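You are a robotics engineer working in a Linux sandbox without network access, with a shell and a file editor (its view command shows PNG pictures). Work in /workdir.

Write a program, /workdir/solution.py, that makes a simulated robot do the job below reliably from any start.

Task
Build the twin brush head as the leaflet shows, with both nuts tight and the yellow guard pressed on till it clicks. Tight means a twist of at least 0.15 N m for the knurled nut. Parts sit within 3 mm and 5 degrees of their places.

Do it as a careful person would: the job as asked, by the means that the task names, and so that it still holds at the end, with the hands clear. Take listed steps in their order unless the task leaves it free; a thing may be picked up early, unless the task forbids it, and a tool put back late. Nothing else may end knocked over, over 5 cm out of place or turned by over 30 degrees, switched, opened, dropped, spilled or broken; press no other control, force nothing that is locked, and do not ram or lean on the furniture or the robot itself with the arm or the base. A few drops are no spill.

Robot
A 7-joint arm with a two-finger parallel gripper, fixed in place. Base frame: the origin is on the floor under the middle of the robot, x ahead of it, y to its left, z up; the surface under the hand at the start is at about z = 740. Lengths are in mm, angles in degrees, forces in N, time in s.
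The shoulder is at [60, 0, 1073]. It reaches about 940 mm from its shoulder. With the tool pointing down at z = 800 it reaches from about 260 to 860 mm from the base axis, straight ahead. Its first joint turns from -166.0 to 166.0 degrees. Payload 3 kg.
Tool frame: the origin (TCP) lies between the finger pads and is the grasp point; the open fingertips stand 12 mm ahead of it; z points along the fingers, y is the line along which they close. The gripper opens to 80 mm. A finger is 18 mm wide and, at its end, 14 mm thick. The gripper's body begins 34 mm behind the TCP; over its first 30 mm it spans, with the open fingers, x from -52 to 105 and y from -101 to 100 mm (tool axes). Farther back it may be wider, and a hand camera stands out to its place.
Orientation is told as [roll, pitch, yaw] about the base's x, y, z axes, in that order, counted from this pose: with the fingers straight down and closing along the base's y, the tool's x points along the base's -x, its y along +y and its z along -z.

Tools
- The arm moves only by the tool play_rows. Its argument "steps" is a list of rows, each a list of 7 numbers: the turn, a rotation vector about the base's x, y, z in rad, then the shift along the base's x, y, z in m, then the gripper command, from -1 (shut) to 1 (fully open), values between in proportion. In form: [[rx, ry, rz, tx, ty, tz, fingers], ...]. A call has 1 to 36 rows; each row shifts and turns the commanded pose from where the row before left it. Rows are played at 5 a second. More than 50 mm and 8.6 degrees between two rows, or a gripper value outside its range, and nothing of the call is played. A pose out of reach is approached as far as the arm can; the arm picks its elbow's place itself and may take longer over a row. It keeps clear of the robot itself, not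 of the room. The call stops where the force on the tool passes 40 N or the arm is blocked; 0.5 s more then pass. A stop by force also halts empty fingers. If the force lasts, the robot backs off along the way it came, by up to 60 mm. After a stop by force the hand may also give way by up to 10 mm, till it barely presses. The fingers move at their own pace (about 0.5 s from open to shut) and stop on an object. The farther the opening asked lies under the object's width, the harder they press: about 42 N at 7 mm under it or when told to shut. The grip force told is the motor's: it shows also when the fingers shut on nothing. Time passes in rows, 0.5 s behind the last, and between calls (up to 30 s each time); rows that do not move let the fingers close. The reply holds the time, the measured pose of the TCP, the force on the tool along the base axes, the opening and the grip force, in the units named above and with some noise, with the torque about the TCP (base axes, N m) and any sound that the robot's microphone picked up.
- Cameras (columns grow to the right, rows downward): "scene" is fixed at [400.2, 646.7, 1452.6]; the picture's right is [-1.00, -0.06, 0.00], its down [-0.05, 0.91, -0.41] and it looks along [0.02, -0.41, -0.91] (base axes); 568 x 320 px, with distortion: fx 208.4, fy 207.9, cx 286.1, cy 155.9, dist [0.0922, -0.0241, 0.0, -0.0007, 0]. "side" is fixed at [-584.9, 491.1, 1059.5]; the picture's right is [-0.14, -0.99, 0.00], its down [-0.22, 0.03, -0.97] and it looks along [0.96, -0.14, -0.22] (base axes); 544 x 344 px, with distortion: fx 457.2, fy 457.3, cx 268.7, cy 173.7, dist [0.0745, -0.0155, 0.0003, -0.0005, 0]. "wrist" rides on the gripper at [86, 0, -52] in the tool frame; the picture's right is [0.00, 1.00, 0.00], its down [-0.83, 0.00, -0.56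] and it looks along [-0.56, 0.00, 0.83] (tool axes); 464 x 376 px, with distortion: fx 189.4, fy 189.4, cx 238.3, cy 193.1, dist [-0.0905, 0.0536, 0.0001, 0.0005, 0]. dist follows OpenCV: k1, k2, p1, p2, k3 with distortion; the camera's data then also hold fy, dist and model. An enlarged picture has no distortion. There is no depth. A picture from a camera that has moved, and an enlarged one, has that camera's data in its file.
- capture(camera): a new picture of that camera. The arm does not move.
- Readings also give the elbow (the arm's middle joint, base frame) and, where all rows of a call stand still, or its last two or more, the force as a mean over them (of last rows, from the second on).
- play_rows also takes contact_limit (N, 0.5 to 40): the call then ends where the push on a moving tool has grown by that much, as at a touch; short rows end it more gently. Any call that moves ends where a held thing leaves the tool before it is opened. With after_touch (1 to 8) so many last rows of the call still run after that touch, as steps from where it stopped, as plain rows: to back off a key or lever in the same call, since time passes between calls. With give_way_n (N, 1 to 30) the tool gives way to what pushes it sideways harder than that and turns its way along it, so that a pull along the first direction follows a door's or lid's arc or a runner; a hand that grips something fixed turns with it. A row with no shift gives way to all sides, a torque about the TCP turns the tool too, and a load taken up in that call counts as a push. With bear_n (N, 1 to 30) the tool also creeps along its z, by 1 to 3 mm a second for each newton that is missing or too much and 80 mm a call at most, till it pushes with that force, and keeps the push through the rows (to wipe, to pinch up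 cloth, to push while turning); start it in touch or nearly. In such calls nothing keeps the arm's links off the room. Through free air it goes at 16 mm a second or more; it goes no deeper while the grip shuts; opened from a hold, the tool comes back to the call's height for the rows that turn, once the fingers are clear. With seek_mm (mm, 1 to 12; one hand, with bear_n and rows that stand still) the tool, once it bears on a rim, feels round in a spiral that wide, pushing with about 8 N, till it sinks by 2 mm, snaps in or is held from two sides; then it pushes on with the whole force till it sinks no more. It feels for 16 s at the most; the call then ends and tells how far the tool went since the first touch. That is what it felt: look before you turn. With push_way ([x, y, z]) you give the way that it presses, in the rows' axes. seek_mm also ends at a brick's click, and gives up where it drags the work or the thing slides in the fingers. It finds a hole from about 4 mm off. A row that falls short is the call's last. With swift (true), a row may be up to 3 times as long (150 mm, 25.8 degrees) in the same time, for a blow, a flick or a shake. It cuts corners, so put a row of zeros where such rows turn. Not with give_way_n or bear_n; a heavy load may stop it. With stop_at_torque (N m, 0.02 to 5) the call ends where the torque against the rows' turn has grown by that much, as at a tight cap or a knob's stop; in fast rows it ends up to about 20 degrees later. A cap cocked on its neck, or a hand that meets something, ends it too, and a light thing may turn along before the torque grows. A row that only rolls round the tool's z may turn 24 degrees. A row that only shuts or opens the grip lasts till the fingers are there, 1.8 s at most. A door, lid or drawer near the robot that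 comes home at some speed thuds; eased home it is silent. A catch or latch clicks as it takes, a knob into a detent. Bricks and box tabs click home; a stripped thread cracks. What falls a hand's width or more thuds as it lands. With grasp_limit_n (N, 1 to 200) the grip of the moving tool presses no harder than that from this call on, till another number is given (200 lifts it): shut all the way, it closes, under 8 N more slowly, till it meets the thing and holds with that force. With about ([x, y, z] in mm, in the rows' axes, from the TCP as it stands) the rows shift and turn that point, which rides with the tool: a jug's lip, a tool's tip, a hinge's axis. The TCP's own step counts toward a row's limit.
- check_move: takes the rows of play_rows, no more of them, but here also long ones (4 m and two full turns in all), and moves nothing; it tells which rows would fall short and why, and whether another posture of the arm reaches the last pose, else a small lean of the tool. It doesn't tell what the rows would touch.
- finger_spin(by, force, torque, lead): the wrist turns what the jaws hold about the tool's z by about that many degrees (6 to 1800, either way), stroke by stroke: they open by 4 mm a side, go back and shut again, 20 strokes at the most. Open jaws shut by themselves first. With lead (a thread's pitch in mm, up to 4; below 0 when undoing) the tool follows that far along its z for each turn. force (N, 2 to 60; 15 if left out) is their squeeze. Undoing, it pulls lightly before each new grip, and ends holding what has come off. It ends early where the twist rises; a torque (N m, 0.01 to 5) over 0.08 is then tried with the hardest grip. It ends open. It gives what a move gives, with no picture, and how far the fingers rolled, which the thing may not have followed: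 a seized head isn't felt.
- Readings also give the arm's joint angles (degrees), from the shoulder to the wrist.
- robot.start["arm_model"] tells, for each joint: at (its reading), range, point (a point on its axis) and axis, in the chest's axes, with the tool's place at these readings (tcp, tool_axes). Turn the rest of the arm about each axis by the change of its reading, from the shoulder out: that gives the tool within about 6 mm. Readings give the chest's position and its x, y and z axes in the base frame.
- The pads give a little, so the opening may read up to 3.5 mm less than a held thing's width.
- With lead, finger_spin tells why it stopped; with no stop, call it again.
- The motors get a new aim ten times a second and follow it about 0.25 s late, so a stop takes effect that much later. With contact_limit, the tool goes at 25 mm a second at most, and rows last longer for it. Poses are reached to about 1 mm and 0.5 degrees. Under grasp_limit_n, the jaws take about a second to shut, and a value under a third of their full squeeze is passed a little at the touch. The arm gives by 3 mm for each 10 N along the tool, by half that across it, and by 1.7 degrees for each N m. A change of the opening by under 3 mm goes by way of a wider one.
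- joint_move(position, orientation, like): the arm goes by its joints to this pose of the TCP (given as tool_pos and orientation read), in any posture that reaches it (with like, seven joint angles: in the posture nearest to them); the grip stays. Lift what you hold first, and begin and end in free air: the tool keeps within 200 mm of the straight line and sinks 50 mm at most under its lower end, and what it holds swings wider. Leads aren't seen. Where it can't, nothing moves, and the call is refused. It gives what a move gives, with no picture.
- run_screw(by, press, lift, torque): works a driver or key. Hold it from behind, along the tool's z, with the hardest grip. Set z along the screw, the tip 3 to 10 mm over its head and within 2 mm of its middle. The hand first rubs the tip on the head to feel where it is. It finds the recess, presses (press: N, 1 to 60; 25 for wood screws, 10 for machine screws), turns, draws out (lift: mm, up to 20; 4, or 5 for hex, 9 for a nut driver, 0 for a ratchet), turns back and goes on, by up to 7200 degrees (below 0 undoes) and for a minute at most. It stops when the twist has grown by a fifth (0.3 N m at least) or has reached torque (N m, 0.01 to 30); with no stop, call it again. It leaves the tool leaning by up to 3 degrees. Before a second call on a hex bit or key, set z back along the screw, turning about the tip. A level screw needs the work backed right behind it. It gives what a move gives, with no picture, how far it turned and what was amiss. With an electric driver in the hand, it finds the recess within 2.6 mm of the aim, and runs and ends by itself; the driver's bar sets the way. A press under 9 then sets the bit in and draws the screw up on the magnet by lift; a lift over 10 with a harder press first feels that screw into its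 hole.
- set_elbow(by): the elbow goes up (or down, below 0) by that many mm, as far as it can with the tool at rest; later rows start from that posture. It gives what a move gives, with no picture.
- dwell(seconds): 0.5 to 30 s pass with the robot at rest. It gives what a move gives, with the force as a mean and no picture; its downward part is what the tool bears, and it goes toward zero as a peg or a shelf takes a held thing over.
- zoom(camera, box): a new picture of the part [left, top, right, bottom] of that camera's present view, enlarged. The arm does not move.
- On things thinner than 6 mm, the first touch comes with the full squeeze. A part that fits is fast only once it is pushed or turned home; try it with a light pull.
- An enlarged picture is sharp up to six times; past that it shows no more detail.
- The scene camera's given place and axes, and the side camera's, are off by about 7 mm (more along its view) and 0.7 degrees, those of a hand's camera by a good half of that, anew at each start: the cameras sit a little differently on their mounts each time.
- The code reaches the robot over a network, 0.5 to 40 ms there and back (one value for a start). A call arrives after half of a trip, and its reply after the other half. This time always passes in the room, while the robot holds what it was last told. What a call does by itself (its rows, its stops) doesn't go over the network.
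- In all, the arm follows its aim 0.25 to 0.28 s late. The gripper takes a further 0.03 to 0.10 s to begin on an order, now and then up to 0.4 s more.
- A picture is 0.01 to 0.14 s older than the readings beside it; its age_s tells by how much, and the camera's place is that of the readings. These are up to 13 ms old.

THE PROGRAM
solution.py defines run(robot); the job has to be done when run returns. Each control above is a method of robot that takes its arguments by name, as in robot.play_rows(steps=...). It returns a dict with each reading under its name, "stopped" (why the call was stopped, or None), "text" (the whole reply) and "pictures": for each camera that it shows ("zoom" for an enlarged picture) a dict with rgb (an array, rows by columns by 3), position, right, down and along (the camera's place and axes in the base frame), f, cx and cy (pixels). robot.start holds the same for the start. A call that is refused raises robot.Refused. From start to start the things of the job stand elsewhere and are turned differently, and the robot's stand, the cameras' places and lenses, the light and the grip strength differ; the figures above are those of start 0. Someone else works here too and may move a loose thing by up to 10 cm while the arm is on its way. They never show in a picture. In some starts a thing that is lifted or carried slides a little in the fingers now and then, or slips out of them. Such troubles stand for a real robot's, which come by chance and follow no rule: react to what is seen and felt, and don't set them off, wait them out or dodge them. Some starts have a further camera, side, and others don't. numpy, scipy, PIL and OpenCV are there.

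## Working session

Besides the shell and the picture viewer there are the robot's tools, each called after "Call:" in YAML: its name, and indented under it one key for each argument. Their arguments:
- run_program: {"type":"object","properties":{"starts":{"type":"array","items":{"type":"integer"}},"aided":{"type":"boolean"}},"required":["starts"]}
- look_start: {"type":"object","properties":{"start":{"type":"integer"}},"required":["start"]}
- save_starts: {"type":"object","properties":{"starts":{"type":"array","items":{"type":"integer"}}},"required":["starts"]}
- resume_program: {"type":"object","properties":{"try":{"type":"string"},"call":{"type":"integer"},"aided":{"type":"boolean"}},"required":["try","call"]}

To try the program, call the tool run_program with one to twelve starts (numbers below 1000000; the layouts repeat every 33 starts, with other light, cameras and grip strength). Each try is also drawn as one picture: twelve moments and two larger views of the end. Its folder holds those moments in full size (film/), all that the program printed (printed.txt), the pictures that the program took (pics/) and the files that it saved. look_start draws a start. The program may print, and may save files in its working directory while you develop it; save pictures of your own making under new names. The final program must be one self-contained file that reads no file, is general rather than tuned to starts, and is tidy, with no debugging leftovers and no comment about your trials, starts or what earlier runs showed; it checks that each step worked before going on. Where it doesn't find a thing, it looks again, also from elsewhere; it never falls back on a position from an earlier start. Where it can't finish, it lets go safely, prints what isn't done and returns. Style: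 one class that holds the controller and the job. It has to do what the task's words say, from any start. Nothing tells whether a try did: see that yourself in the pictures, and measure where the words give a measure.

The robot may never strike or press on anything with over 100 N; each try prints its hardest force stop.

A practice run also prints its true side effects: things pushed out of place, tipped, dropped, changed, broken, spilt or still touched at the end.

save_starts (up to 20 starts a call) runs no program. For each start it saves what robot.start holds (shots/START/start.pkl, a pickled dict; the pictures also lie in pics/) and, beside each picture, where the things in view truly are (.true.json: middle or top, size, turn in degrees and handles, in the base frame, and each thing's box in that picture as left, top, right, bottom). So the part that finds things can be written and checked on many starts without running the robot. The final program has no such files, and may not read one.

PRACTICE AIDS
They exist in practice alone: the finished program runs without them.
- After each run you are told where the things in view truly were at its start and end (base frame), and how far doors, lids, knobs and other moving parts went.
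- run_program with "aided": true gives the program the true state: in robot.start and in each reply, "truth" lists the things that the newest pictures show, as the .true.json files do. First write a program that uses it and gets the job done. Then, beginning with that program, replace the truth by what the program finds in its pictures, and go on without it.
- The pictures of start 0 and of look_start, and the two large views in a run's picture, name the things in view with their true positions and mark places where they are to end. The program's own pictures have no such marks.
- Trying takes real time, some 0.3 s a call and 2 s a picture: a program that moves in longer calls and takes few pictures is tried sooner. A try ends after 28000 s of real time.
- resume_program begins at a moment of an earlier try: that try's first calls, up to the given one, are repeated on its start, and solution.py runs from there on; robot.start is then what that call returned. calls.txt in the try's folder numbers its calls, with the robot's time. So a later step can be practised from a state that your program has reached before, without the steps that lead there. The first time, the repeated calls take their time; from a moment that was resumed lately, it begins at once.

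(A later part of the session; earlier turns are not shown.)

View /workdir/tmp/ends.png

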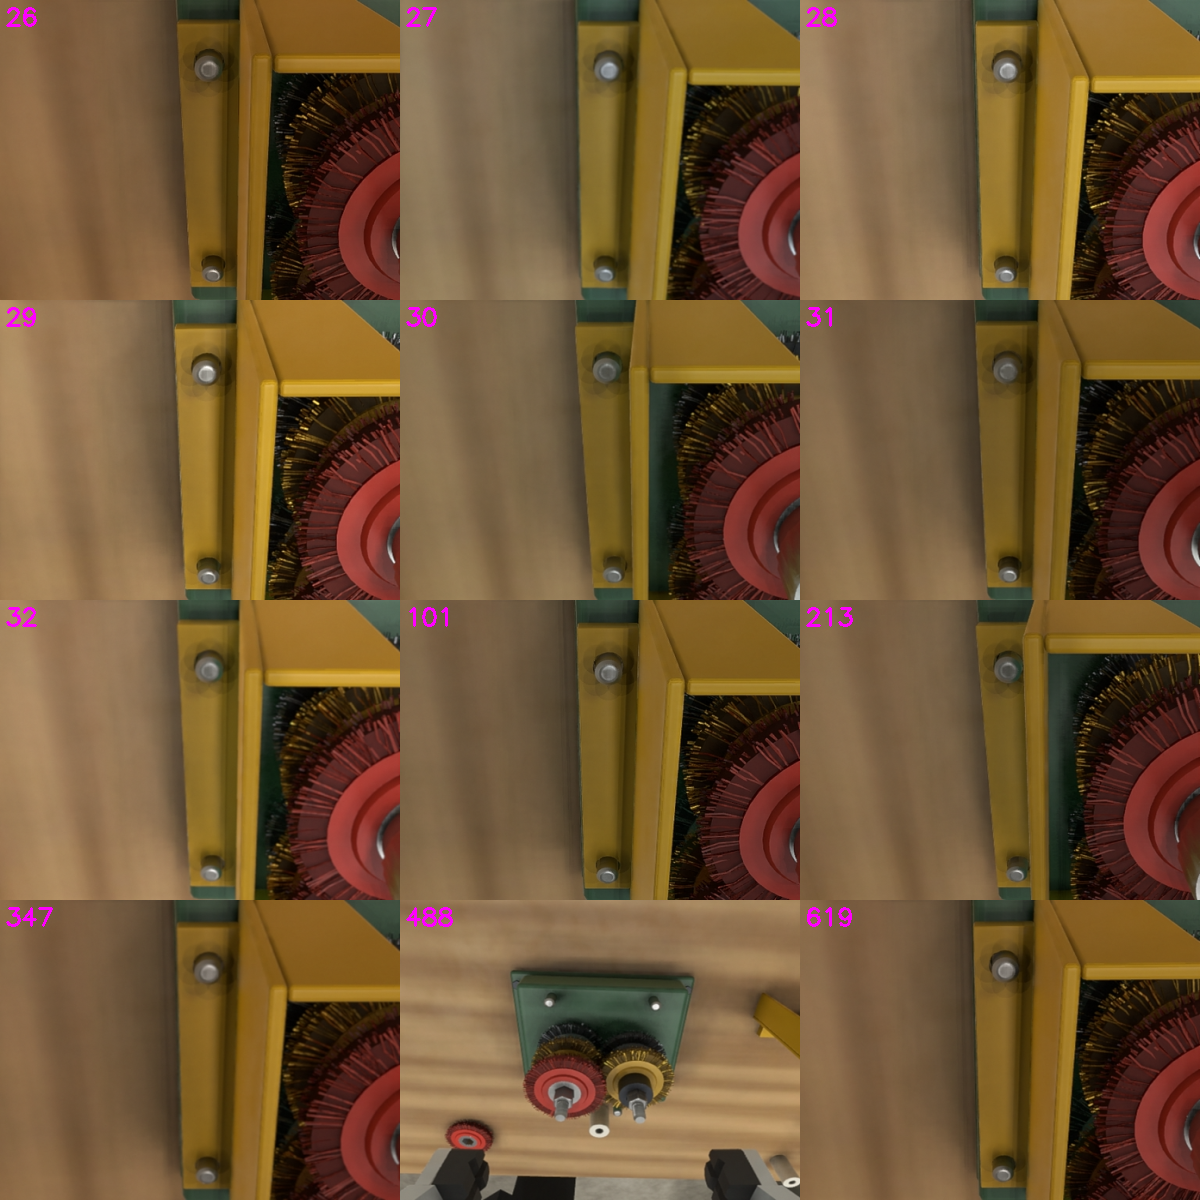

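View /workdir/runs/034_start30/film.png

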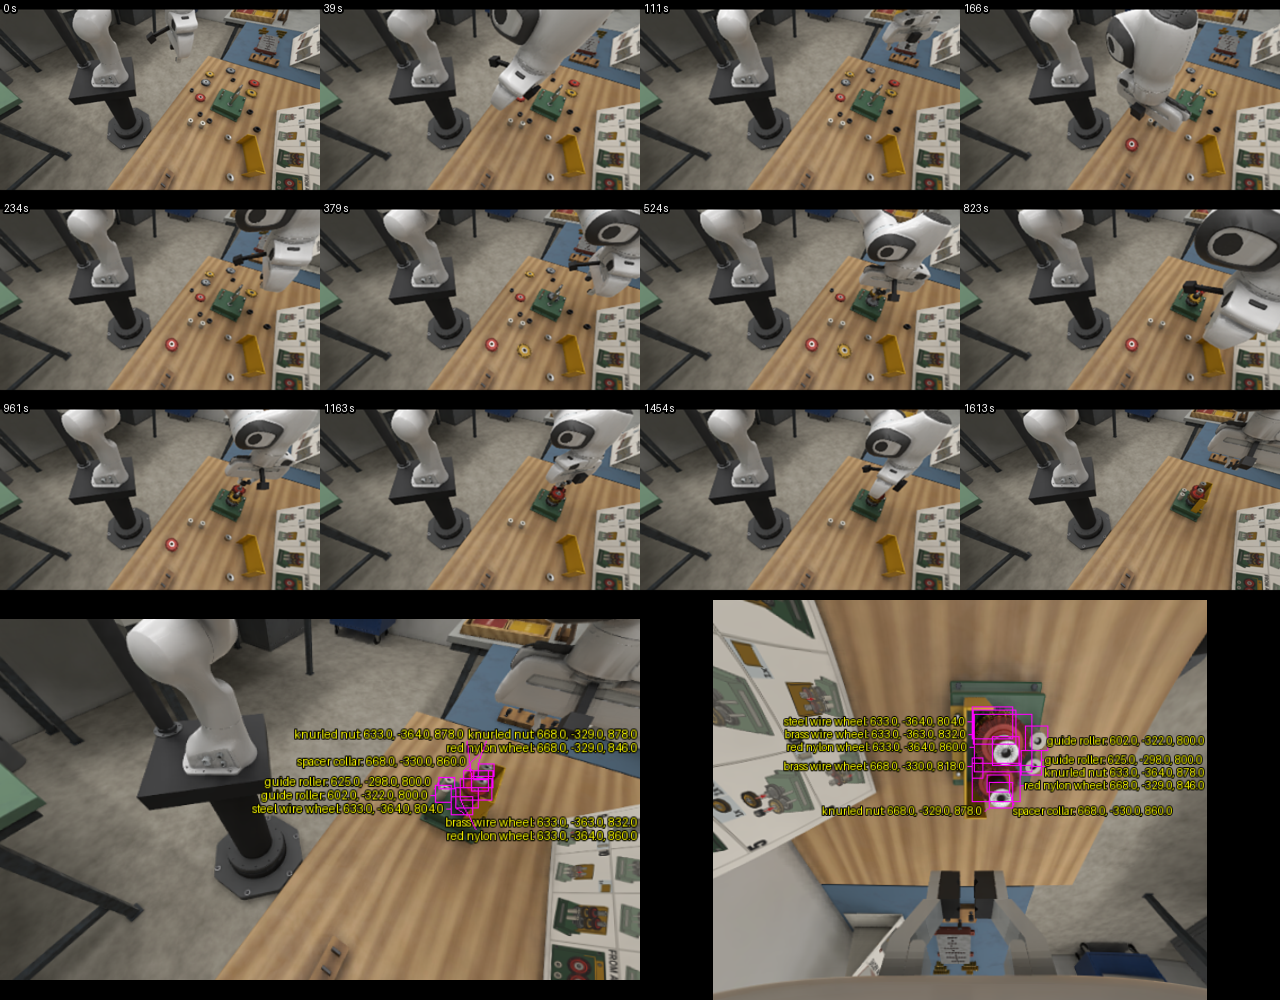

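Call:
run_program:
  starts: [10230,20461,30693,40924,51155,61386,71617,81848,92079,102310,112541,122772]

```text
start 10230: the program ran to its end; ended at 1174 s after 542 calls; force stops 0; side effects: none; picture: runs/035_start10230/film.png
truly, at the start (base frame, mm): steel wire wheel middle [23.0, 580.0, 747.0], turned -136.0 degrees; spacer collar middle [429.0, 182.0, 747.0], turned -4.0 degrees; steel wire wheel middle [224.0, 395.0, 747.0], turned 24.0 degrees; spacer collar middle [348.0, 198.0, 747.0], turned -101.0 degrees; brass wire wheel middle [115.0, 681.0, 747.0], turned -138.0 degrees; spacer collar middle [438.0, 250.0, 747.0], turned -146.0 degrees; brass wire wheel middle [185.0, 632.0, 747.0], turned -20.0 degrees; spacer collar middle [343.0, 293.0, 747.0], turned -55.0 degrees; red nylon wheel middle [248.0, 730.0, 747.0], turned -158.0 degrees; spacer collar middle [345.0, 641.0, 747.0], turned -31.0 degrees; red nylon wheel middle [87.0, 519.0, 747.0], turned -81.0 degrees; spacer collar middle [488.0, 527.0, 747.0], turned -72.0 degrees; guide roller middle [539.0, 152.0, 760.0], turned -11.0 degrees; guide roller middle [295.0, 268.0, 760.0], turned -34.0 degrees; knurled nut middle [648.0, 341.0, 750.0], turned 88.0 degrees; knurled nut middle [215.0, 500.0, 750.0], turned 135.0 degrees
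truly, at the end (base frame, mm): steel wire wheel middle [364.0, 491.0, 804.0], turned -165.0 degrees; spacer collar middle [330.0, 526.0, 860.0], turned 75.0 degrees; steel wire wheel middle [330.0, 526.0, 790.0], turned 75.0 degrees; spacer collar middle [364.0, 491.0, 846.0], turned -105.0 degrees; brass wire wheel middle [364.0, 492.0, 832.0], turned -105.0 degrees; spacer collar middle [329.0, 526.0, 832.0], turned -105.0 degrees; brass wire wheel middle [329.0, 526.0, 818.0], turned 15.0 degrees; spacer collar middle [364.0, 491.0, 818.0], turned -105.0 degrees; red nylon wheel middle [329.0, 526.0, 846.0], turned -164.0 degrees; spacer collar middle [364.0, 492.0, 790.0], turned -104.0 degrees; red nylon wheel middle [364.0, 491.0, 860.0], turned -105.0 degrees; spacer collar middle [330.0, 526.0, 804.0], turned 15.0 degrees; guide roller middle [322.0, 460.0, 800.0], turned -19.0 degrees; guide roller middle [298.0, 484.0, 800.0], turned -78.0 degrees; knurled nut middle [364.0, 492.0, 878.0], turned -97.0 degrees; knurled nut middle [329.0, 526.0, 878.0], turned -118.0 degrees

start 20461: the program ran to its end; ended at 1368 s after 613 calls; force stops 0; side effects: none; picture: runs/035_start20461/film.png
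truly, at the start (base frame, mm): steel wire wheel middle [285.0, 608.0, 747.0], turned -125.0 degrees; spacer collar middle [433.0, 270.0, 747.0], turned 170.0 degrees; steel wire wheel middle [133.0, 617.0, 747.0], turned -97.0 degrees; spacer collar middle [559.0, 524.0, 747.0], turned -17.0 degrees; brass wire wheel middle [221.0, 459.0, 747.0], turned 122.0 degrees; spacer collar middle [460.0, 152.0, 747.0], turned 120.0 degrees; brass wire wheel middle [278.0, 777.0, 747.0], turned -168.0 degrees; spacer collar middle [525.0, 329.0, 747.0], turned -76.0 degrees; red nylon wheel middle [110.0, 487.0, 747.0], turned 132.0 degrees; spacer collar middle [544.0, 66.0, 747.0], turned -33.0 degrees; red nylon wheel middle [227.0, 676.0, 747.0], turned 72.0 degrees; spacer collar middle [805.0, 437.0, 747.0], turned -112.0 degrees; guide roller middle [562.0, 236.0, 760.0], turned 111.0 degrees; guide roller middle [535.0, 272.0, 760.0], turned 55.0 degrees; knurled nut middle [505.0, 112.0, 750.0], turned -73.0 degrees; knurled nut middle [337.0, 314.0, 750.0], turned 19.0 degrees
truly, at the end (base frame, mm): steel wire wheel middle [400.0, 456.0, 790.0], turned -105.0 degrees; spacer collar middle [435.0, 421.0, 818.0], turned -105.0 degrees; steel wire wheel middle [435.0, 421.0, 804.0], turned -105.0 degrees; spacer collar middle [400.0, 456.0, 804.0], turned 14.0 degrees; brass wire wheel middle [400.0, 455.0, 818.0], turned 135.0 degrees; spacer collar middle [400.0, 455.0, 832.0], turned 135.0 degrees; brass wire wheel middle [434.0, 421.0, 832.0], turned -103.0 degrees; spacer collar middle [435.0, 421.0, 790.0], turned -45.0 degrees; red nylon wheel middle [435.0, 421.0, 860.0], turned 137.0 degrees; spacer collar middle [434.0, 421.0, 846.0], turned 135.0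 degrees; red nylon wheel middle [400.0, 455.0, 846.0], turned 75.0 degrees; spacer collar middle [400.0, 455.0, 860.0], turned 135.0 degrees; guide roller middle [392.0, 389.0, 800.0], turned 98.0 degrees; guide roller middle [368.0, 413.0, 800.0], turned 12.0 degrees; knurled nut middle [434.0, 421.0, 878.0], turned 8.0 degrees; knurled nut middle [400.0, 456.0, 878.0], turned 71.0 degrees

start 30693: the program ran to its end; ended at 1199 s after 531 calls; force stops 0; side effects: none; picture: runs/035_start30693/film.png
truly, at the start (base frame, mm): steel wire wheel middle [179.0, 551.0, 747.0], turned 159.0 degrees; spacer collar middle [363.0, 283.0, 747.0], turned -7.0 degrees; steel wire wheel middle [73.0, 477.0, 747.0], turned 102.0 degrees; spacer collar middle [317.0, 318.0, 747.0], turned 132.0 degrees; brass wire wheel middle [212.0, 404.0, 747.0], turned 125.0 degrees; spacer collar middle [744.0, 432.0, 747.0], turned 140.0 degrees; brass wire wheel middle [86.0, 631.0, 747.0], turned -58.0 degrees; spacer collar middle [373.0, 331.0, 747.0], turned 57.0 degrees; red nylon wheel middle [99.0, 349.0, 747.0], turned -118.0 degrees; spacer collar middle [424.0, 309.0, 747.0], turned 116.0 degrees; red nylon wheel middle [341.0, 658.0, 747.0], turned -163.0 degrees; spacer collar middle [478.0, 623.0, 747.0], turned -125.0 degrees; guide roller middle [427.0, 599.0, 760.0], turned -119.0 degrees; guide roller middle [553.0, 599.0, 760.0], turned 71.0 degrees; knurled nut middle [633.0, 658.0, 750.0], turned 168.0 degrees; knurled nut middle [438.0, 359.0, 750.0], turned -44.0 degrees
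truly, at the end (base frame, mm): steel wire wheel middle [360.0, 505.0, 790.0], turned -120.0 degrees; spacer collar middle [410.0, 505.0, 846.0], turned 60.0 degrees; steel wire wheel middle [410.0, 505.0, 804.0], turned 180.0 degrees; spacer collar middle [361.0, 505.0, 832.0], turned -120.0 degrees; brass wire wheel middle [361.0, 505.0, 818.0], turned 179.0 degrees; spacer collar middle [361.0, 505.0, 860.0], turned 180.0 degrees; brass wire wheel middle [409.0, 505.0, 832.0], turned 0.0 degrees; spacer collar middle [361.0, 505.0, 804.0], turned 119.0 degrees; red nylon wheel middle [410.0, 505.0, 860.0], turned -62.0 degrees; spacer collar middle [410.0, 505.0, 818.0], turned -120.0 degrees; red nylon wheel middle [360.0, 505.0, 846.0], turned -120.0 degrees; spacer collar middle [410.0, 505.0, 790.0], turned -180.0 degrees; guide roller middle [368.0, 452.0, 800.0], turned 78.0 degrees; guide roller middle [403.0, 453.0, 800.0], turned 81.0 degrees; knurled nut middle [410.0, 505.0, 878.0], turned 76.0 degrees; knurled nut middle [361.0, 505.0, 878.0], turned 73.0 degrees

start 40924: the program ran to its end; ended at 1149 s after 518 calls; force stops 0; side effects: none; picture: runs/035_start40924/film.png
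truly, at the start (base frame, mm): steel wire wheel middle [327.0, 591.0, 747.0], turned -19.0 degrees; spacer collar middle [490.0, 78.0, 747.0], turned -127.0 degrees; steel wire wheel middle [354.0, 472.0, 747.0], turned 179.0 degrees; spacer collar middle [535.0, 145.0, 747.0], turned 138.0 degrees; brass wire wheel middle [443.0, 584.0, 747.0], turned -74.0 degrees; spacer collar middle [405.0, -1.0, 747.0], turned -134.0 degrees; brass wire wheel middle [634.0, 627.0, 747.0], turned -151.0 degrees; spacer collar middle [311.0, -21.0, 747.0], turned 115.0 degrees; red nylon wheel middle [630.0, 528.0, 747.0], turned 174.0 degrees; spacer collar middle [401.0, 365.0, 747.0], turned -49.0 degrees; red nylon wheel middle [623.0, 437.0, 747.0], turned 86.0 degrees; spacer collar middle [601.0, -2.0, 747.0], turned 129.0 degrees; guide roller middle [305.0, 202.0, 760.0], turned 53.0 degrees; guide roller middle [376.0, 76.0, 760.0], turned 58.0 degrees; knurled nut middle [424.0, 201.0, 750.0], turned -96.0 degrees; knurled nut middle [741.0, -78.0, 750.0], turned 106.0 degrees
truly, at the end (base frame, mm): steel wire wheel middle [505.0, 291.0, 804.0], turned -30.0 degrees; spacer collar middle [505.0, 290.0, 818.0], turned -91.0 degrees; steel wire wheel middle [505.0, 340.0, 790.0], turned -150.0 degrees; spacer collar middle [505.0, 340.0, 804.0], turned -90.0 degrees; brass wire wheel middle [505.0, 291.0, 832.0], turned -90.0 degrees; spacer collar middle [505.0, 290.0, 846.0], turned -90.0 degrees; brass wire wheel middle [505.0, 340.0, 818.0], turned -90.0 degrees; spacer collar middle [505.0, 339.0, 860.0], turned 150.0 degrees; red nylon wheel middle [505.0, 290.0, 860.0], turned -150.0 degrees; spacer collar middle [505.0, 290.0, 790.0], turned 29.0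 degrees; red nylon wheel middle [505.0, 339.0, 846.0], turned 90.0 degrees; guide roller middle [453.0, 332.0, 800.0], turned -31.0 degrees; guide roller middle [453.0, 298.0, 800.0], turned -1.0 degrees; knurled nut middle [505.0, 340.0, 878.0], turned -70.0 degrees; knurled nut middle [505.0, 291.0, 878.0], turned 158.0 degrees; yellow guard middle [539.0, 315.0, 828.0], turned -90.0 degrees

start 51155: the program ran to its end; ended at 1650 s after 765 calls; force stops 0; side effects: none; picture: runs/035_start51155/film.png
truly, at the start (base frame, mm): steel wire wheel middle [653.0, 319.0, 747.0], turned -77.0 degrees; spacer collar middle [752.0, 193.0, 747.0], turned 134.0 degrees; steel wire wheel middle [456.0, 332.0, 747.0], turned 127.0 degrees; spacer collar middle [441.0, 220.0, 747.0], turned 158.0 degrees; brass wire wheel middle [469.0, 430.0, 747.0], turned -59.0 degrees; spacer collar middle [429.0, -134.0, 747.0], turned -110.0 degrees; brass wire wheel middle [637.0, 456.0, 747.0], turned -121.0 degrees; spacer collar middle [587.0, -121.0, 747.0], turned -111.0 degrees; red nylon wheel middle [565.0, 278.0, 747.0], turned -177.0 degrees; spacer collar middle [492.0, -216.0, 747.0], turned 86.0 degrees; red nylon wheel middle [437.0, 130.0, 747.0], turned 63.0 degrees; spacer collar middle [504.0, 45.0, 747.0], turned -5.0 degrees; guide roller middle [453.0, -35.0, 760.0], turned -145.0 degrees; guide roller middle [527.0, -46.0, 760.0], turned -122.0 degrees; knurled nut middle [662.0, -162.0, 750.0], turned 168.0 degrees; knurled nut middle [743.0, -115.0, 750.0], turned 151.0 degrees
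truly, at the end (base frame, mm): steel wire wheel middle [605.0, 139.0, 790.0], turned -30.0 degrees; spacer collar middle [605.0, 139.0, 804.0], turned -90.0 degrees; steel wire wheel middle [605.0, 90.0, 804.0], turned 157.0 degrees; spacer collar middle [605.0, 90.0, 818.0], turned 151.0 degrees; brass wire wheel middle [605.0, 91.0, 832.0], turned -30.0 degrees; spacer collar middle [605.0, 139.0, 832.0], turned -30.0 degrees; brass wire wheel middle [605.0, 139.0, 818.0], turned -90.0 degrees; spacer collar middle [605.0, 139.0, 860.0], turned 90.0 degrees; red nylon wheel middle [605.0, 139.0, 846.0], turned -30.0 degrees; spacer collar middle [605.0, 90.0, 846.0], turned 150.0 degrees; red nylon wheel middle [605.0, 90.0, 860.0], turned 90.0 degrees; spacer collar middle [605.0, 91.0, 790.0], turned 31.0 degrees; guide roller middle [553.0, 98.0, 800.0], turned 175.0 degrees; guide roller middle [553.0, 132.0, 800.0], turned -162.0 degrees; knurled nut middle [605.0, 90.0, 878.0], turned -112.0 degrees; knurled nut middle [605.0, 139.0, 878.0], turned -160.0 degrees

start 61386: the program ran to its end; ended at 1132 s after 522 calls; force stops 0; side effects: none; picture: runs/035_start61386/film.png
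truly, at the start (base frame, mm): steel wire wheel middle [370.0, -171.0, 747.0], turned -45.0 degrees; spacer collar middle [460.0, -497.0, 747.0], turned -92.0 degrees; steel wire wheel middle [772.0, -234.0, 747.0], turned -53.0 degrees; spacer collar middle [341.0, -551.0, 747.0], turned 125.0 degrees; brass wire wheel middle [596.0, -239.0, 747.0], turned -52.0 degrees; spacer collar middle [206.0, -286.0, 747.0], turned -171.0 degrees; brass wire wheel middle [487.0, -23.0, 747.0], turned -121.0 degrees; spacer collar middle [168.0, -449.0, 747.0], turned -157.0 degrees; red nylon wheel middle [664.0, -130.0, 747.0], turned -31.0 degrees; spacer collar middle [524.0, -396.0, 747.0], turned 44.0 degrees; red nylon wheel middle [297.0, -400.0, 747.0], turned -80.0 degrees; spacer collar middle [117.0, -484.0, 747.0], turned -178.0 degrees; guide roller middle [251.0, -494.0, 760.0], turned -24.0 degrees; guide roller middle [218.0, -521.0, 760.0], turned 130.0 degrees; knurled nut middle [322.0, -296.0, 750.0], turned 125.0 degrees; knurled nut middle [217.0, -349.0, 750.0], turned 52.0 degrees
truly, at the end (base frame, mm): steel wire wheel middle [456.0, -329.0, 790.0], turned -15.0 degrees; spacer collar middle [421.0, -364.0, 790.0], turned -134.0 degrees; steel wire wheel middle [421.0, -364.0, 804.0], turned -15.0 degrees; spacer collar middle [421.0, -364.0, 818.0], turned -134.0 degrees; brass wire wheel middle [455.0, -329.0, 818.0], turned -15.0 degrees; spacer collar middle [456.0, -329.0, 832.0], turned -74.0 degrees; brass wire wheel middle [421.0, -364.0, 832.0], turned -135.0 degrees; spacer collar middle [421.0, -364.0, 846.0], turned -75.0 degrees; red nylon wheel middle [421.0, -364.0, 860.0], turned -15.0 degrees; spacer collar middle [456.0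, -329.0, 804.0], turned 105.0 degrees; red nylon wheel middle [456.0, -329.0, 846.0], turned -15.0 degrees; spacer collar middle [456.0, -329.0, 860.0], turned -76.0 degrees; guide roller middle [414.0, -298.0, 800.0], turned -80.0 degrees; guide roller middle [389.0, -322.0, 800.0], turned 115.0 degrees; knurled nut middle [456.0, -329.0, 878.0], turned -168.0 degrees; knurled nut middle [421.0, -364.0, 878.0], turned 124.0 degrees

start 71617: the program ran to its end; ended at 1301 s after 613 calls; force stops 0; side effects: none; picture: runs/035_start71617/film.png
truly, at the start (base frame, mm): steel wire wheel middle [600.0, -9.0, 747.0], turned 51.0 degrees; spacer collar middle [629.0, -413.0, 747.0], turned 82.0 degrees; steel wire wheel middle [582.0, -121.0, 747.0], turned 48.0 degrees; spacer collar middle [320.0, -414.0, 747.0], turned 101.0 degrees; brass wire wheel middle [697.0, -51.0, 747.0], turned -116.0 degrees; spacer collar middle [465.0, -549.0, 747.0], turned 166.0 degrees; brass wire wheel middle [813.0, -204.0, 747.0], turned 133.0 degrees; spacer collar middle [182.0, -433.0, 747.0], turned 55.0 degrees; red nylon wheel middle [478.0, -189.0, 747.0], turned -110.0 degrees; spacer collar middle [499.0, -488.0, 747.0], turned -91.0 degrees; red nylon wheel middle [668.0, -267.0, 747.0], turned 37.0 degrees; spacer collar middle [284.0, -331.0, 747.0], turned -18.0 degrees; guide roller middle [313.0, -510.0, 760.0], turned -69.0 degrees; guide roller middle [343.0, -314.0, 760.0], turned 120.0 degrees; knurled nut middle [233.0, -584.0, 750.0], turned 3.0 degrees; knurled nut middle [385.0, -440.0, 750.0], turned -35.0 degrees
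truly, at the end (base frame, mm): steel wire wheel middle [492.0, -364.0, 804.0], turned 45.0 degrees; spacer collar middle [492.0, -364.0, 790.0], turned -134.0 degrees; steel wire wheel middle [526.0, -330.0, 790.0], turned 45.0 degrees; spacer collar middle [492.0, -364.0, 818.0], turned 105.0 degrees; brass wire wheel middle [491.0, -364.0, 832.0], turned -135.0 degrees; spacer collar middle [526.0, -329.0, 832.0], turned -135.0 degrees; brass wire wheel middle [526.0, -329.0, 818.0], turned 165.0 degrees; spacer collar middle [526.0, -329.0, 860.0], turned 105.0 degrees; red nylon wheel middle [526.0, -330.0, 846.0], turned -15.0 degrees; spacer collar middle [526.0, -329.0, 804.0], turned -75.0 degrees; red nylon wheel middle [492.0, -364.0, 860.0], turned 105.0 degrees; spacer collar middle [491.0, -364.0, 846.0], turned 45.0 degrees; guide roller middle [460.0, -322.0, 800.0], turned -96.0 degrees; guide roller middle [484.0, -298.0, 800.0], turned 78.0 degrees; knurled nut middle [492.0, -364.0, 878.0], turned 127.0 degrees; knurled nut middle [526.0, -329.0, 878.0], turned -7.0 degrees

start 81848: the program ran to its end; ended at 1508 s after 727 calls; force stops 0; side effects: none; picture: runs/035_start81848/film.png
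truly, at the start (base frame, mm): steel wire wheel middle [272.0, 821.0, 747.0], turned 91.0 degrees; spacer collar middle [184.0, 498.0, 747.0], turned 89.0 degrees; steel wire wheel middle [350.0, 346.0, 747.0], turned -61.0 degrees; spacer collar middle [588.0, 347.0, 747.0], turned 14.0 degrees; brass wire wheel middle [94.0, 700.0, 747.0], turned -138.0 degrees; spacer collar middle [626.0, 453.0, 747.0], turned -81.0 degrees; brass wire wheel middle [180.0, 621.0, 747.0], turned -132.0 degrees; spacer collar middle [538.0, 206.0, 747.0], turned -124.0 degrees; red nylon wheel middle [129.0, 814.0, 747.0], turned 136.0 degrees; spacer collar middle [500.0, 453.0, 747.0], turned -141.0 degrees; red nylon wheel middle [378.0, 716.0, 747.0], turned -100.0 degrees; spacer collar middle [318.0, 441.0, 747.0], turned 40.0 degrees; guide roller middle [467.0, 390.0, 760.0], turned 141.0 degrees; guide roller middle [551.0, 441.0, 760.0], turned -92.0 degrees; knurled nut middle [412.0, 214.0, 750.0], turned 39.0 degrees; knurled nut middle [507.0, 308.0, 750.0], turned -154.0 degrees
truly, at the end (base frame, mm): steel wire wheel middle [364.0, 563.0, 804.0], turned -165.0 degrees; spacer collar middle [329.0, 597.0, 804.0], turned 134.0 degrees; steel wire wheel middle [329.0, 597.0, 790.0], turned 15.0 degrees; spacer collar middle [364.0, 562.0, 846.0], turned 75.0 degrees; brass wire wheel middle [364.0, 563.0, 832.0], turned -105.0 degrees; spacer collar middle [329.0, 597.0, 832.0], turned -106.0 degrees; brass wire wheel middle [329.0, 597.0, 818.0], turned -105.0 degrees; spacer collar middle [329.0, 597.0, 860.0], turned -45.0 degrees; red nylon wheel middle [364.0, 562.0, 860.0], turned -163.0 degrees; spacer collar middle [364.0, 563.0, 818.0], turned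 -45.0 degrees; red nylon wheel middle [330.0, 597.0, 846.0], turned -165.0 degrees; spacer collar middle [364.0, 563.0, 790.0], turned 75.0 degrees; guide roller middle [298.0, 555.0, 800.0], turned 97.0 degrees; guide roller middle [322.0, 531.0, 800.0], turned -135.0 degrees; knurled nut middle [364.0, 562.0, 878.0], turned 98.0 degrees; knurled nut middle [329.0, 597.0, 878.0], turned -98.0 degrees

start 92079: the program ran to its end; ended at 935 s after 422 calls; force stops 0; side effects: none; picture: runs/035_start92079/film.png
truly, at the start (base frame, mm): steel wire wheel middle [211.0, 409.0, 747.0], turned -145.0 degrees; spacer collar middle [323.0, 447.0, 747.0], turned -13.0 degrees; steel wire wheel middle [68.0, 439.0, 747.0], turned 115.0 degrees; spacer collar middle [365.0, 137.0, 747.0], turned -147.0 degrees; brass wire wheel middle [143.0, 548.0, 747.0], turned 39.0 degrees; spacer collar middle [609.0, 313.0, 747.0], turned 31.0 degrees; brass wire wheel middle [354.0, 633.0, 747.0], turned 33.0 degrees; spacer collar middle [637.0, 69.0, 747.0], turned -106.0 degrees; red nylon wheel middle [259.0, 589.0, 747.0], turned 48.0 degrees; spacer collar middle [351.0, 279.0, 747.0], turned 95.0 degrees; red nylon wheel middle [255.0, 300.0, 747.0], turned 56.0 degrees; spacer collar middle [506.0, 222.0, 747.0], turned 1.0 degrees; guide roller middle [789.0, 280.0, 760.0], turned 35.0 degrees; guide roller middle [492.0, 47.0, 760.0], turned -158.0 degrees; knurled nut middle [766.0, 230.0, 750.0], turned 151.0 degrees; knurled nut middle [370.0, 200.0, 750.0], turned 136.0 degrees
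truly, at the end (base frame, mm): steel wire wheel middle [400.0, 385.0, 790.0], turned -105.0 degrees; spacer collar middle [400.0, 385.0, 804.0], turned 136.0 degrees; steel wire wheel middle [434.0, 350.0, 804.0], turned 135.0 degrees; spacer collar middle [434.0, 350.0, 846.0], turned -105.0 degrees; brass wire wheel middle [434.0, 350.0, 832.0], turned 75.0 degrees; spacer collar middle [400.0, 385.0, 832.0], turned -165.0 degrees; brass wire wheel middle [400.0, 385.0, 818.0], turned 75.0 degrees; spacer collar middle [400.0, 385.0, 860.0], turned -105.0 degrees; red nylon wheel middle [435.0, 350.0, 860.0], turned 76.0 degrees; spacer collar middle [434.0, 350.0, 790.0], turned 136.0 degrees; red nylon wheel middle [400.0, 385.0, 846.0], turned 135.0 degrees; spacer collar middle [434.0, 350.0, 818.0], turned 135.0 degrees; guide roller middle [392.0, 319.0, 800.0], turned 24.0 degrees; guide roller middle [368.0, 343.0, 800.0], turned -165.0 degrees; knurled nut middle [434.0, 350.0, 878.0], turned -127.0 degrees; knurled nut middle [400.0, 385.0, 878.0], turned -167.0 degrees

start 102310: the program ran to its end; ended at 1180 s after 541 calls; force stops 0; side effects: none; picture: runs/035_start102310/film.png
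truly, at the start (base frame, mm): steel wire wheel middle [637.0, 110.0, 747.0], turned 156.0 degrees; spacer collar middle [326.0, -516.0, 747.0], turned 110.0 degrees; steel wire wheel middle [524.0, 101.0, 747.0], turned -68.0 degrees; spacer collar middle [402.0, -273.0, 747.0], turned 149.0 degrees; brass wire wheel middle [354.0, 67.0, 747.0], turned 6.0 degrees; spacer collar middle [457.0, -73.0, 747.0], turned -88.0 degrees; brass wire wheel middle [452.0, 202.0, 747.0], turned -76.0 degrees; spacer collar middle [314.0, -13.0, 747.0], turned -5.0 degrees; red nylon wheel middle [467.0, 6.0, 747.0], turned -180.0 degrees; spacer collar middle [648.0, -438.0, 747.0], turned -159.0 degrees; red nylon wheel middle [610.0, -23.0, 747.0], turned -26.0 degrees; spacer collar middle [620.0, -174.0, 747.0], turned -147.0 degrees; guide roller middle [601.0, -251.0, 760.0], turned 63.0 degrees; guide roller middle [585.0, -561.0, 760.0], turned 117.0 degrees; knurled nut middle [327.0, -453.0, 750.0], turned 150.0 degrees; knurled nut middle [480.0, -504.0, 750.0], turned 161.0 degrees
truly, at the end (base frame, mm): steel wire wheel middle [505.0, -210.0, 804.0], turned -150.0 degrees; spacer collar middle [505.0, -209.0, 846.0], turned -90.0 degrees; steel wire wheel middle [504.0, -161.0, 790.0], turned -30.0 degrees; spacer collar middle [505.0, -209.0, 818.0], turned -90.0 degrees; brass wire wheel middle [505.0, -160.0, 818.0], turned 30.0 degrees; spacer collar middle [505.0, -160.0, 804.0], turned 90.0 degrees; brass wire wheel middle [505.0, -210.0, 832.0], turned -30.0 degrees; spacer collar middle [504.0, -161.0, 860.0], turned 30.0 degrees; red nylon wheel middle [505.0, -209.0, 860.0], turned -150.0 degrees; spacer collar middle [505.0, -161.0, 832.0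], turned 90.0 degrees; red nylon wheel middle [505.0, -161.0, 846.0], turned 30.0 degrees; spacer collar middle [504.0, -209.0, 790.0], turned 150.0 degrees; guide roller middle [453.0, -168.0, 800.0], turned -87.0 degrees; guide roller middle [453.0, -202.0, 800.0], turned -170.0 degrees; knurled nut middle [505.0, -210.0, 878.0], turned -115.0 degrees; knurled nut middle [505.0, -161.0, 878.0], turned -96.0 degrees

start 112541: the program ran to its end; ended at 1094 s after 505 calls; force stops 1, the hardest at 40 N; side effects: none; picture: runs/035_start112541/film.png
truly, at the start (base frame, mm): steel wire wheel middle [766.0, 404.0, 747.0], turned -20.0 degrees; spacer collar middle [664.0, 340.0, 747.0], turned -108.0 degrees; steel wire wheel middle [509.0, 296.0, 747.0], turned -105.0 degrees; spacer collar middle [443.0, -170.0, 747.0], turned 12.0 degrees; brass wire wheel middle [615.0, 423.0, 747.0], turned -164.0 degrees; spacer collar middle [616.0, -128.0, 747.0], turned -156.0 degrees; brass wire wheel middle [787.0, 254.0, 747.0], turned 58.0 degrees; spacer collar middle [634.0, -186.0, 747.0], turned -65.0 degrees; red nylon wheel middle [616.0, 506.0, 747.0], turned -96.0 degrees; spacer collar middle [609.0, 283.0, 747.0], turned -29.0 degrees; red nylon wheel middle [488.0, 398.0, 747.0], turned -138.0 degrees; spacer collar middle [657.0, 29.0, 747.0], turned 116.0 degrees; guide roller middle [819.0, 126.0, 760.0], turned -5.0 degrees; guide roller middle [459.0, -58.0, 760.0], turned 37.0 degrees; knurled nut middle [553.0, -127.0, 750.0], turned -11.0 degrees; knurled nut middle [538.0, 65.0, 750.0], turned 156.0 degrees
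truly, at the end (base frame, mm): steel wire wheel middle [655.0, 141.0, 804.0], turned 30.0 degrees; spacer collar middle [655.0, 141.0, 818.0], turned 30.0 degrees; steel wire wheel middle [655.0, 189.0, 790.0], turned -90.0 degrees; spacer collar middle [655.0, 190.0, 860.0], turned 90.0 degrees; brass wire wheel middle [655.0, 141.0, 832.0], turned -150.0 degrees; spacer collar middle [655.0, 190.0, 832.0], turned -150.0 degrees; brass wire wheel middle [655.0, 190.0, 818.0], turned 90.0 degrees; spacer collar middle [655.0, 141.0, 846.0], turned -30.0 degrees; red nylon wheel middle [655.0, 140.0, 860.0], turned -90.0 degrees; spacer collar middle [655.0, 140.0, 790.0], turned 150.0 degrees; red nylon wheel middle [655.0, 190.0, 846.0], turned -150.0 degrees; spacer collar middle [655.0, 190.0, 804.0], turned 151.0 degrees; guide roller middle [602.0, 182.0, 800.0], turned -45.0 degrees; guide roller middle [603.0, 148.0, 800.0], turned -4.0 degrees; knurled nut middle [655.0, 141.0, 878.0], turned 54.0 degrees; knurled nut middle [655.0, 190.0, 878.0], turned -168.0 degrees

start 122772: the program ran to its end; ended at 1259 s after 573 calls; force stops 0; side effects: none; picture: runs/035_start122772/film.png
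truly, at the start (base frame, mm): steel wire wheel middle [451.0, 357.0, 747.0], turned -157.0 degrees; spacer collar middle [648.0, -146.0, 747.0], turned 116.0 degrees; steel wire wheel middle [662.0, 356.0, 747.0], turned -177.0 degrees; spacer collar middle [660.0, 127.0, 747.0], turned -180.0 degrees; brass wire wheel middle [390.0, 472.0, 747.0], turned 13.0 degrees; spacer collar middle [440.0, -89.0, 747.0], turned 58.0 degrees; brass wire wheel middle [548.0, 474.0, 747.0], turned -103.0 degrees; spacer collar middle [561.0, 34.0, 747.0], turned -21.0 degrees; red nylon wheel middle [348.0, 363.0, 747.0], turned 52.0 degrees; spacer collar middle [412.0, 28.0, 747.0], turned -90.0 degrees; red nylon wheel middle [568.0, 350.0, 747.0], turned 65.0 degrees; spacer collar middle [628.0, 13.0, 747.0], turned -69.0 degrees; guide roller middle [383.0, 78.0, 760.0], turned 67.0 degrees; guide roller middle [417.0, -34.0, 760.0], turned 101.0 degrees; knurled nut middle [578.0, -146.0, 750.0], turned 70.0 degrees; knurled nut middle [570.0, -86.0, 750.0], turned 114.0 degrees
truly, at the end (base frame, mm): steel wire wheel middle [555.0, 190.0, 804.0], turned 88.0 degrees; spacer collar middle [555.0, 239.0, 860.0], turned -150.0 degrees; steel wire wheel middle [555.0, 239.0, 790.0], turned -90.0 degrees; spacer collar middle [555.0, 190.0, 790.0], turned 150.0 degrees; brass wire wheel middle [555.0, 190.0, 832.0], turned 28.0 degrees; spacer collar middle [555.0, 190.0, 846.0], turned 29.0 degrees; brass wire wheel middle [555.0, 239.0, 818.0], turned -90.0 degrees; spacer collar middle [555.0, 239.0, 804.0], turned 29.0 degrees; red nylon wheel middle [555.0, 190.0, 860.0], turned 150.0 degrees; spacer collar middle [555.0, 239.0, 832.0], turned -90.0 degrees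; red nylon wheel middle [555.0, 239.0, 846.0], turned -150.0 degrees; spacer collar middle [555.0, 190.0, 818.0], turned -31.0 degrees; guide roller middle [503.0, 232.0, 800.0], turned 9.0 degrees; guide roller middle [503.0, 198.0, 800.0], turned 60.0 degrees; knurled nut middle [555.0, 190.0, 878.0], turned -160.0 degrees; knurled nut middle [555.0, 239.0, 878.0], turned 158.0 degrees
```

```bash
cd /workdir; cat tmp/off.py; sed -n 60,140p src/dev.py; ls runs | sed 's/_start.*//' | uniq -c | tail -22 | tr '\n' ' '
```

```text
import sys,pickle,re,glob,json
sys.path.insert(0,'tmp')
from geo import tile
import numpy as np, cv2
def load(path='solution.py'):
    ns={}; exec(compile(open(path).read(),path,'exec'),ns); return ns
def source():
    ns={}; exec(compile(''.join(open(f).read() for f in sorted(glob.glob('src/[a-y]_*.py'))),'src','exec'),ns); return ns
class Fake:
    def __init__(s,n): s.start=pickle.load(open(f'shots/{n}/start.pkl','rb'))
def builder(ns,run,n=0):
    L=pickle.load(open(f'{run}/log.pkl','rb'))
    b=ns['BrushHeadBuilder'](Fake(n)); b.kit=L[-1]['kit']; b.cast=L[-1]['cast']; b.mount_error=L[-1]['err']; b.bench_z=L[-1]['bench_z']
    return b,L
def truth(n):
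    T={}
    for f in glob.glob(f'shots/{n}/pics/*.true.json'):
        for t in json.load(open(f))['things']: T[tuple(t['centre'])]=t
    return list(T.values())
def u8(x): return np.clip(np.nan_to_num(x),0,255).astype(np.uint8)
        r=super().plan_rescue(stray)
        s.p('  plan_rescue',stray.kind,None if r is None else (fmt(s.in_kit(r[0])),'dir',np.round(r[1][:,2]@s.turn('z',s.kit[2]),2).tolist(),'line',np.round(r[1][:,1]@s.turn('z',s.kit[2]),2).tolist(),r[2]))
        if r is None: s.ev('noplan')
        return r
    def rescue(s,stray,*plan):
        s.ev('rescue:'+stray.kind[:3]); r=super().rescue(stray,*plan); s.show('  rescued' if r is not None else '  RESCUE FAILED'); return r
    def plan_set_down(s):
        r=super().plan_set_down()
        s.p('  plan_set_down',None if r is None else (fmt(s.in_kit(r[0])[:2]),'r',round(s.radius(r[0])),'z',fmt(r[1][2]-s.bench_z),'turn',round(r[2]-s.bearing(r[0])),'pitch',round(r[3])),'gap',s.reading['finger_gap'])
        return r
    def fit_housing(s,views):
        q=super().fit_housing(views); s.p('cal',fmt(s.kit),fmt(s.bench_z),fmt(s.mount_error),fmt(q)); return q
    def fit_face(s,view,kind,middle,axes,reach,slack):
        m,A,q=super().fit_face(view,kind,middle,axes,reach,slack)
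        s.log[-1].update(fit=(kind,middle,axes,reach,slack),got=(m,A,q),held=s.held is not None)
        d=(m-middle)@axes; rot=Rotation.from_matrix(axes.T@A).as_euler('xyz',degrees=True)
        s.p(f'  fit#{len(s.log)-1}',kind,'hand' if s.held else 'seat' if reach==3 else 'bench',f'q{q[:48].mean():.2f}/{q[48:].mean():.2f}','d',fmt(d),'rot',fmt(rot),'gap',s.reading['finger_gap'])
        if s.held and (np.linalg.norm(d)>2.5 or np.hypot(*rot[:2])>2.5 or q.mean()<.5): s.ev(f'slid:{kind[:3]}')
        return m,A,q
    def inspect(s,part):
        r=super().inspect(part)
        if r is None: s.p('inspect miss',f'#{len(s.log)-1}',part.kind,fmt(part.pose)); s.ev('gone:'+part.kind[:3])
        return r
    def grasp(s,part,yaw,along):
        s.p('grasp',part.kind,fmt(part.pose),'r',round(s.radius(part.pose)),'turn',round(yaw-s.bearing(part.pose)),'along',along,'t',s.reading['time'])
        r=super().grasp(part,yaw,along)
        if not r: s.show('  GRASP FAILED'); s.ev('nograsp:'+part.kind[:3])
        return r
    def set_down(s):
        s.ev('setdown:'+s.held.kind[:3]); return super().set_down()
    def let_go(s):
        s.show('  release'); s.p('   foot',fmt(s.foot_height()),'elbow J3',s.reading['joint angles'][2]); super().let_go()
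    def fit(s,place):
        s.p('==',place.name); super().fit(place); s.done+=1
    def tighten(s,place):
        s.show('  tighten'); r=super().tighten(place); s.p('  ',r,s.reading.get('fingers rolled'),s.reading['joint angles'],s.reading['stopped']); return r
    def regrip(s,*a):
        s.p('   spin',s.reading.get('fingers rolled'),s.reading['stopped'],'z',fmt(s.pos[2]-s.bench_z),'J',s.reading['joint angles']); r=super().regrip(*a); s.p('   regrip',r,s.reading['finger_gap']); return r
    def resists(s):
        r=super().resists(); s.p('   resists',r); return r
    def square_up(s,rest):
        j=s.reading['joint angles'][2]; super().square_up(rest); s.p('  squared',j,s.reading['joint angles'][2])
    def seated(s,*a):
        r=super().seated(*a)
        if not r: s.ev('unseated')
        return r
    def fit_pins(s,views,pose):
        r=super().fit_pins(views,pose); s.p('  pins',fmt(pose-s.kit),np.round(r[0]-s.kit,2),r[1]); return r
    def track_housing(s):
        k=s.kit; tag=s.tag; s.tag='track'; super().track_housing(); s.tag=tag
        if k is not s.kit: s.ev('MOVED'+fmt(s.kit-k))
    def tighten_in_place(s,place):
        r=super().tighten_in_place(place); s.ev(f'inplace:{r}'); return r
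      4 014       2 015       6 016       8 017       8 018       1 019       8 020       2 021       2 022       8 023       2 024       8 025       2 026       6 027       2 028       6 029      12 030      12 031       1 032      12 033      12 034      12 035 
```

```bash
cd /workdir && grep -n -A12 "== the steel wheel of layer 2" runs/033_start55/dev.txt | cut -c1-200; cat > tmp/yaws.py <<'E'
import re,glob,numpy as np,collections
D=collections.defaultdict(list)
for f in sorted(glob.glob('runs/02[3-9]_*/dev.txt')+glob.glob('runs/03[0-3]_*/dev.txt')):
    for block in open(f).read().split('== ')[1:]:
        name=block.split('\n')[0]
        if 'layer' not in name: continue
        m=re.findall(r'fit#(\d+) .* seat q([\d.]+)/([\d.]+) d \[.*\] rot \[(.*), (.*), (.*)\]',block)
        if not m: continue
        n,q0,q1,_,_,yaw=m[-1]; yaw=(float(yaw)+30)%60-30
        D[name].append((yaw,float(q1),f.split('/')[1],n))
for k,v in D.items():
    y=np.array([a[0] for a in v]); q=np.array([a[1] for a in v])
    print(k[4:].ljust(40),len(y),'med %.1f'%np.median(y),'mad %.1f'%np.median(abs(y-np.median(y))),'>3:',(abs(y)>3).sum(),'>5:',(abs(y)>5).sum(),'q %.2f'%np.median(q), [(round(a[0],1),a[1],a[2][:3]+a[2][9:]) for a in v if abs(a[0])>3.5][:5])
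E
python3 tmp/yaws.py
```

```text
48:== the steel wheel of layer 2 on the right
49-grasp steel wheel [749.8, -233.3, 0.0] r 728 turn 65 along 0.0 t 354.1
50-  fit#67 steel wheel bench q1.00/1.00 d [0.1, -1.2, -0.1] rot [-0.0, 0.1, -6.8] gap 72.9
51-## heard:thud
52-  release t 365.0 kit [-249.3, 91.0, 178.3] o [0.3, 0.4, 46.3] F [-0.5, -0.6, -1.1] gap 47.7 0.1 
53-   foot 162.45 elbow J3 15.6
54-  GRASP FAILED t 366.1 kit [-249.4, 91.2, 178.6] o [0.2, 0.4, 46.3] F [-0.4, 1.0, -0.6] gap 65.2 0.0 
55-## nograsp:ste
56-## survey
57-survey#68 gu1.00 ro0.98 co0.99 ro0.98 co0.99 re0.88 nu0.99 re0.93 br0.96 br0.90 co0.92 nu0.93 co0.99 missing ['steel wheel'] spots ['[-229.0, 139.5]', '[0.0, 0.0]'] 2
58-examine#83 [-229.0, 139.5] r 764 ['ste1.00'] cpu 2.5 -> ('steel wheel', '[-228.4, 141.0, 7.5]', 'up', [-0.0, -0.04, 1.0])
59-## ex:ste
60-  pins [-1.5, -1.0, -0.5] [0.32 0.15 0.45] 1.0
steel wheel of layer 1 on the left       54 med 0.0 mad 0.2 >3: 0 >5: 0 q 0.56 []
collar of layer 1 on the right           54 med -0.2 mad 0.7 >3: 3 >5: 2 q 0.52 [(13.8, 0.25, '03049'), (8.0, 0.31, '03136'), (-3.8, 0.58, '03378')]
collar of layer 2 on the left            54 med 0.1 mad 0.8 >3: 0 >5: 0 q 0.52 []
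steel wheel of layer 2 on the right      54 med -0.1 mad 0.2 >3: 1 >5: 1 q 0.56 [(-5.3, 0.56, '0289')]
brass wheel of layer 3 on the left       54 med -0.1 mad 0.2 >3: 1 >5: 0 q 0.56 [(4.8, 0.58, '03136')]
collar of layer 3 on the right           54 med -0.2 mad 0.8 >3: 3 >5: 3 q 0.54 [(-18.7, 0.25, '02315'), (-29.0, 0.27, '02515'), (-26.8, 0.25, '03049')]
collar of layer 4 on the left            54 med 0.2 mad 0.7 >3: 6 >5: 4 q 0.54 [(5.6, 0.48, '02316'), (25.3, 0.38, '0239'), (-25.6, 0.46, '0289'), (4.7, 0.35, '03043'), (14.9, 0.33, '03138')]
brass wheel of layer 4 on the right      54 med -0.1 mad 0.2 >3: 0 >5: 0 q 0.58 []
red wheel of layer 5 on the left         54 med 0.0 mad 0.2 >3: 0 >5: 0 q 0.67 []
collar of layer 5 on the right           54 med 0.3 mad 0.9 >3: 7 >5: 3 q 0.62 [(18.4, 0.35, '02313'), (-3.6, 0.62, '02519'), (28.0, 0.42, '0256'), (3.7, 0.62, '0289'), (11.8, 0.4, '03151')]
collar of layer 6 on the left            54 med 0.1 mad 0.4 >3: 1 >5: 1 q 0.76 [(-7.9, 0.42, '02518')]
red wheel of layer 6 on the right        54 med -0.1 mad 0.2 >3: 0 >5: 0 q 0.83 []
```

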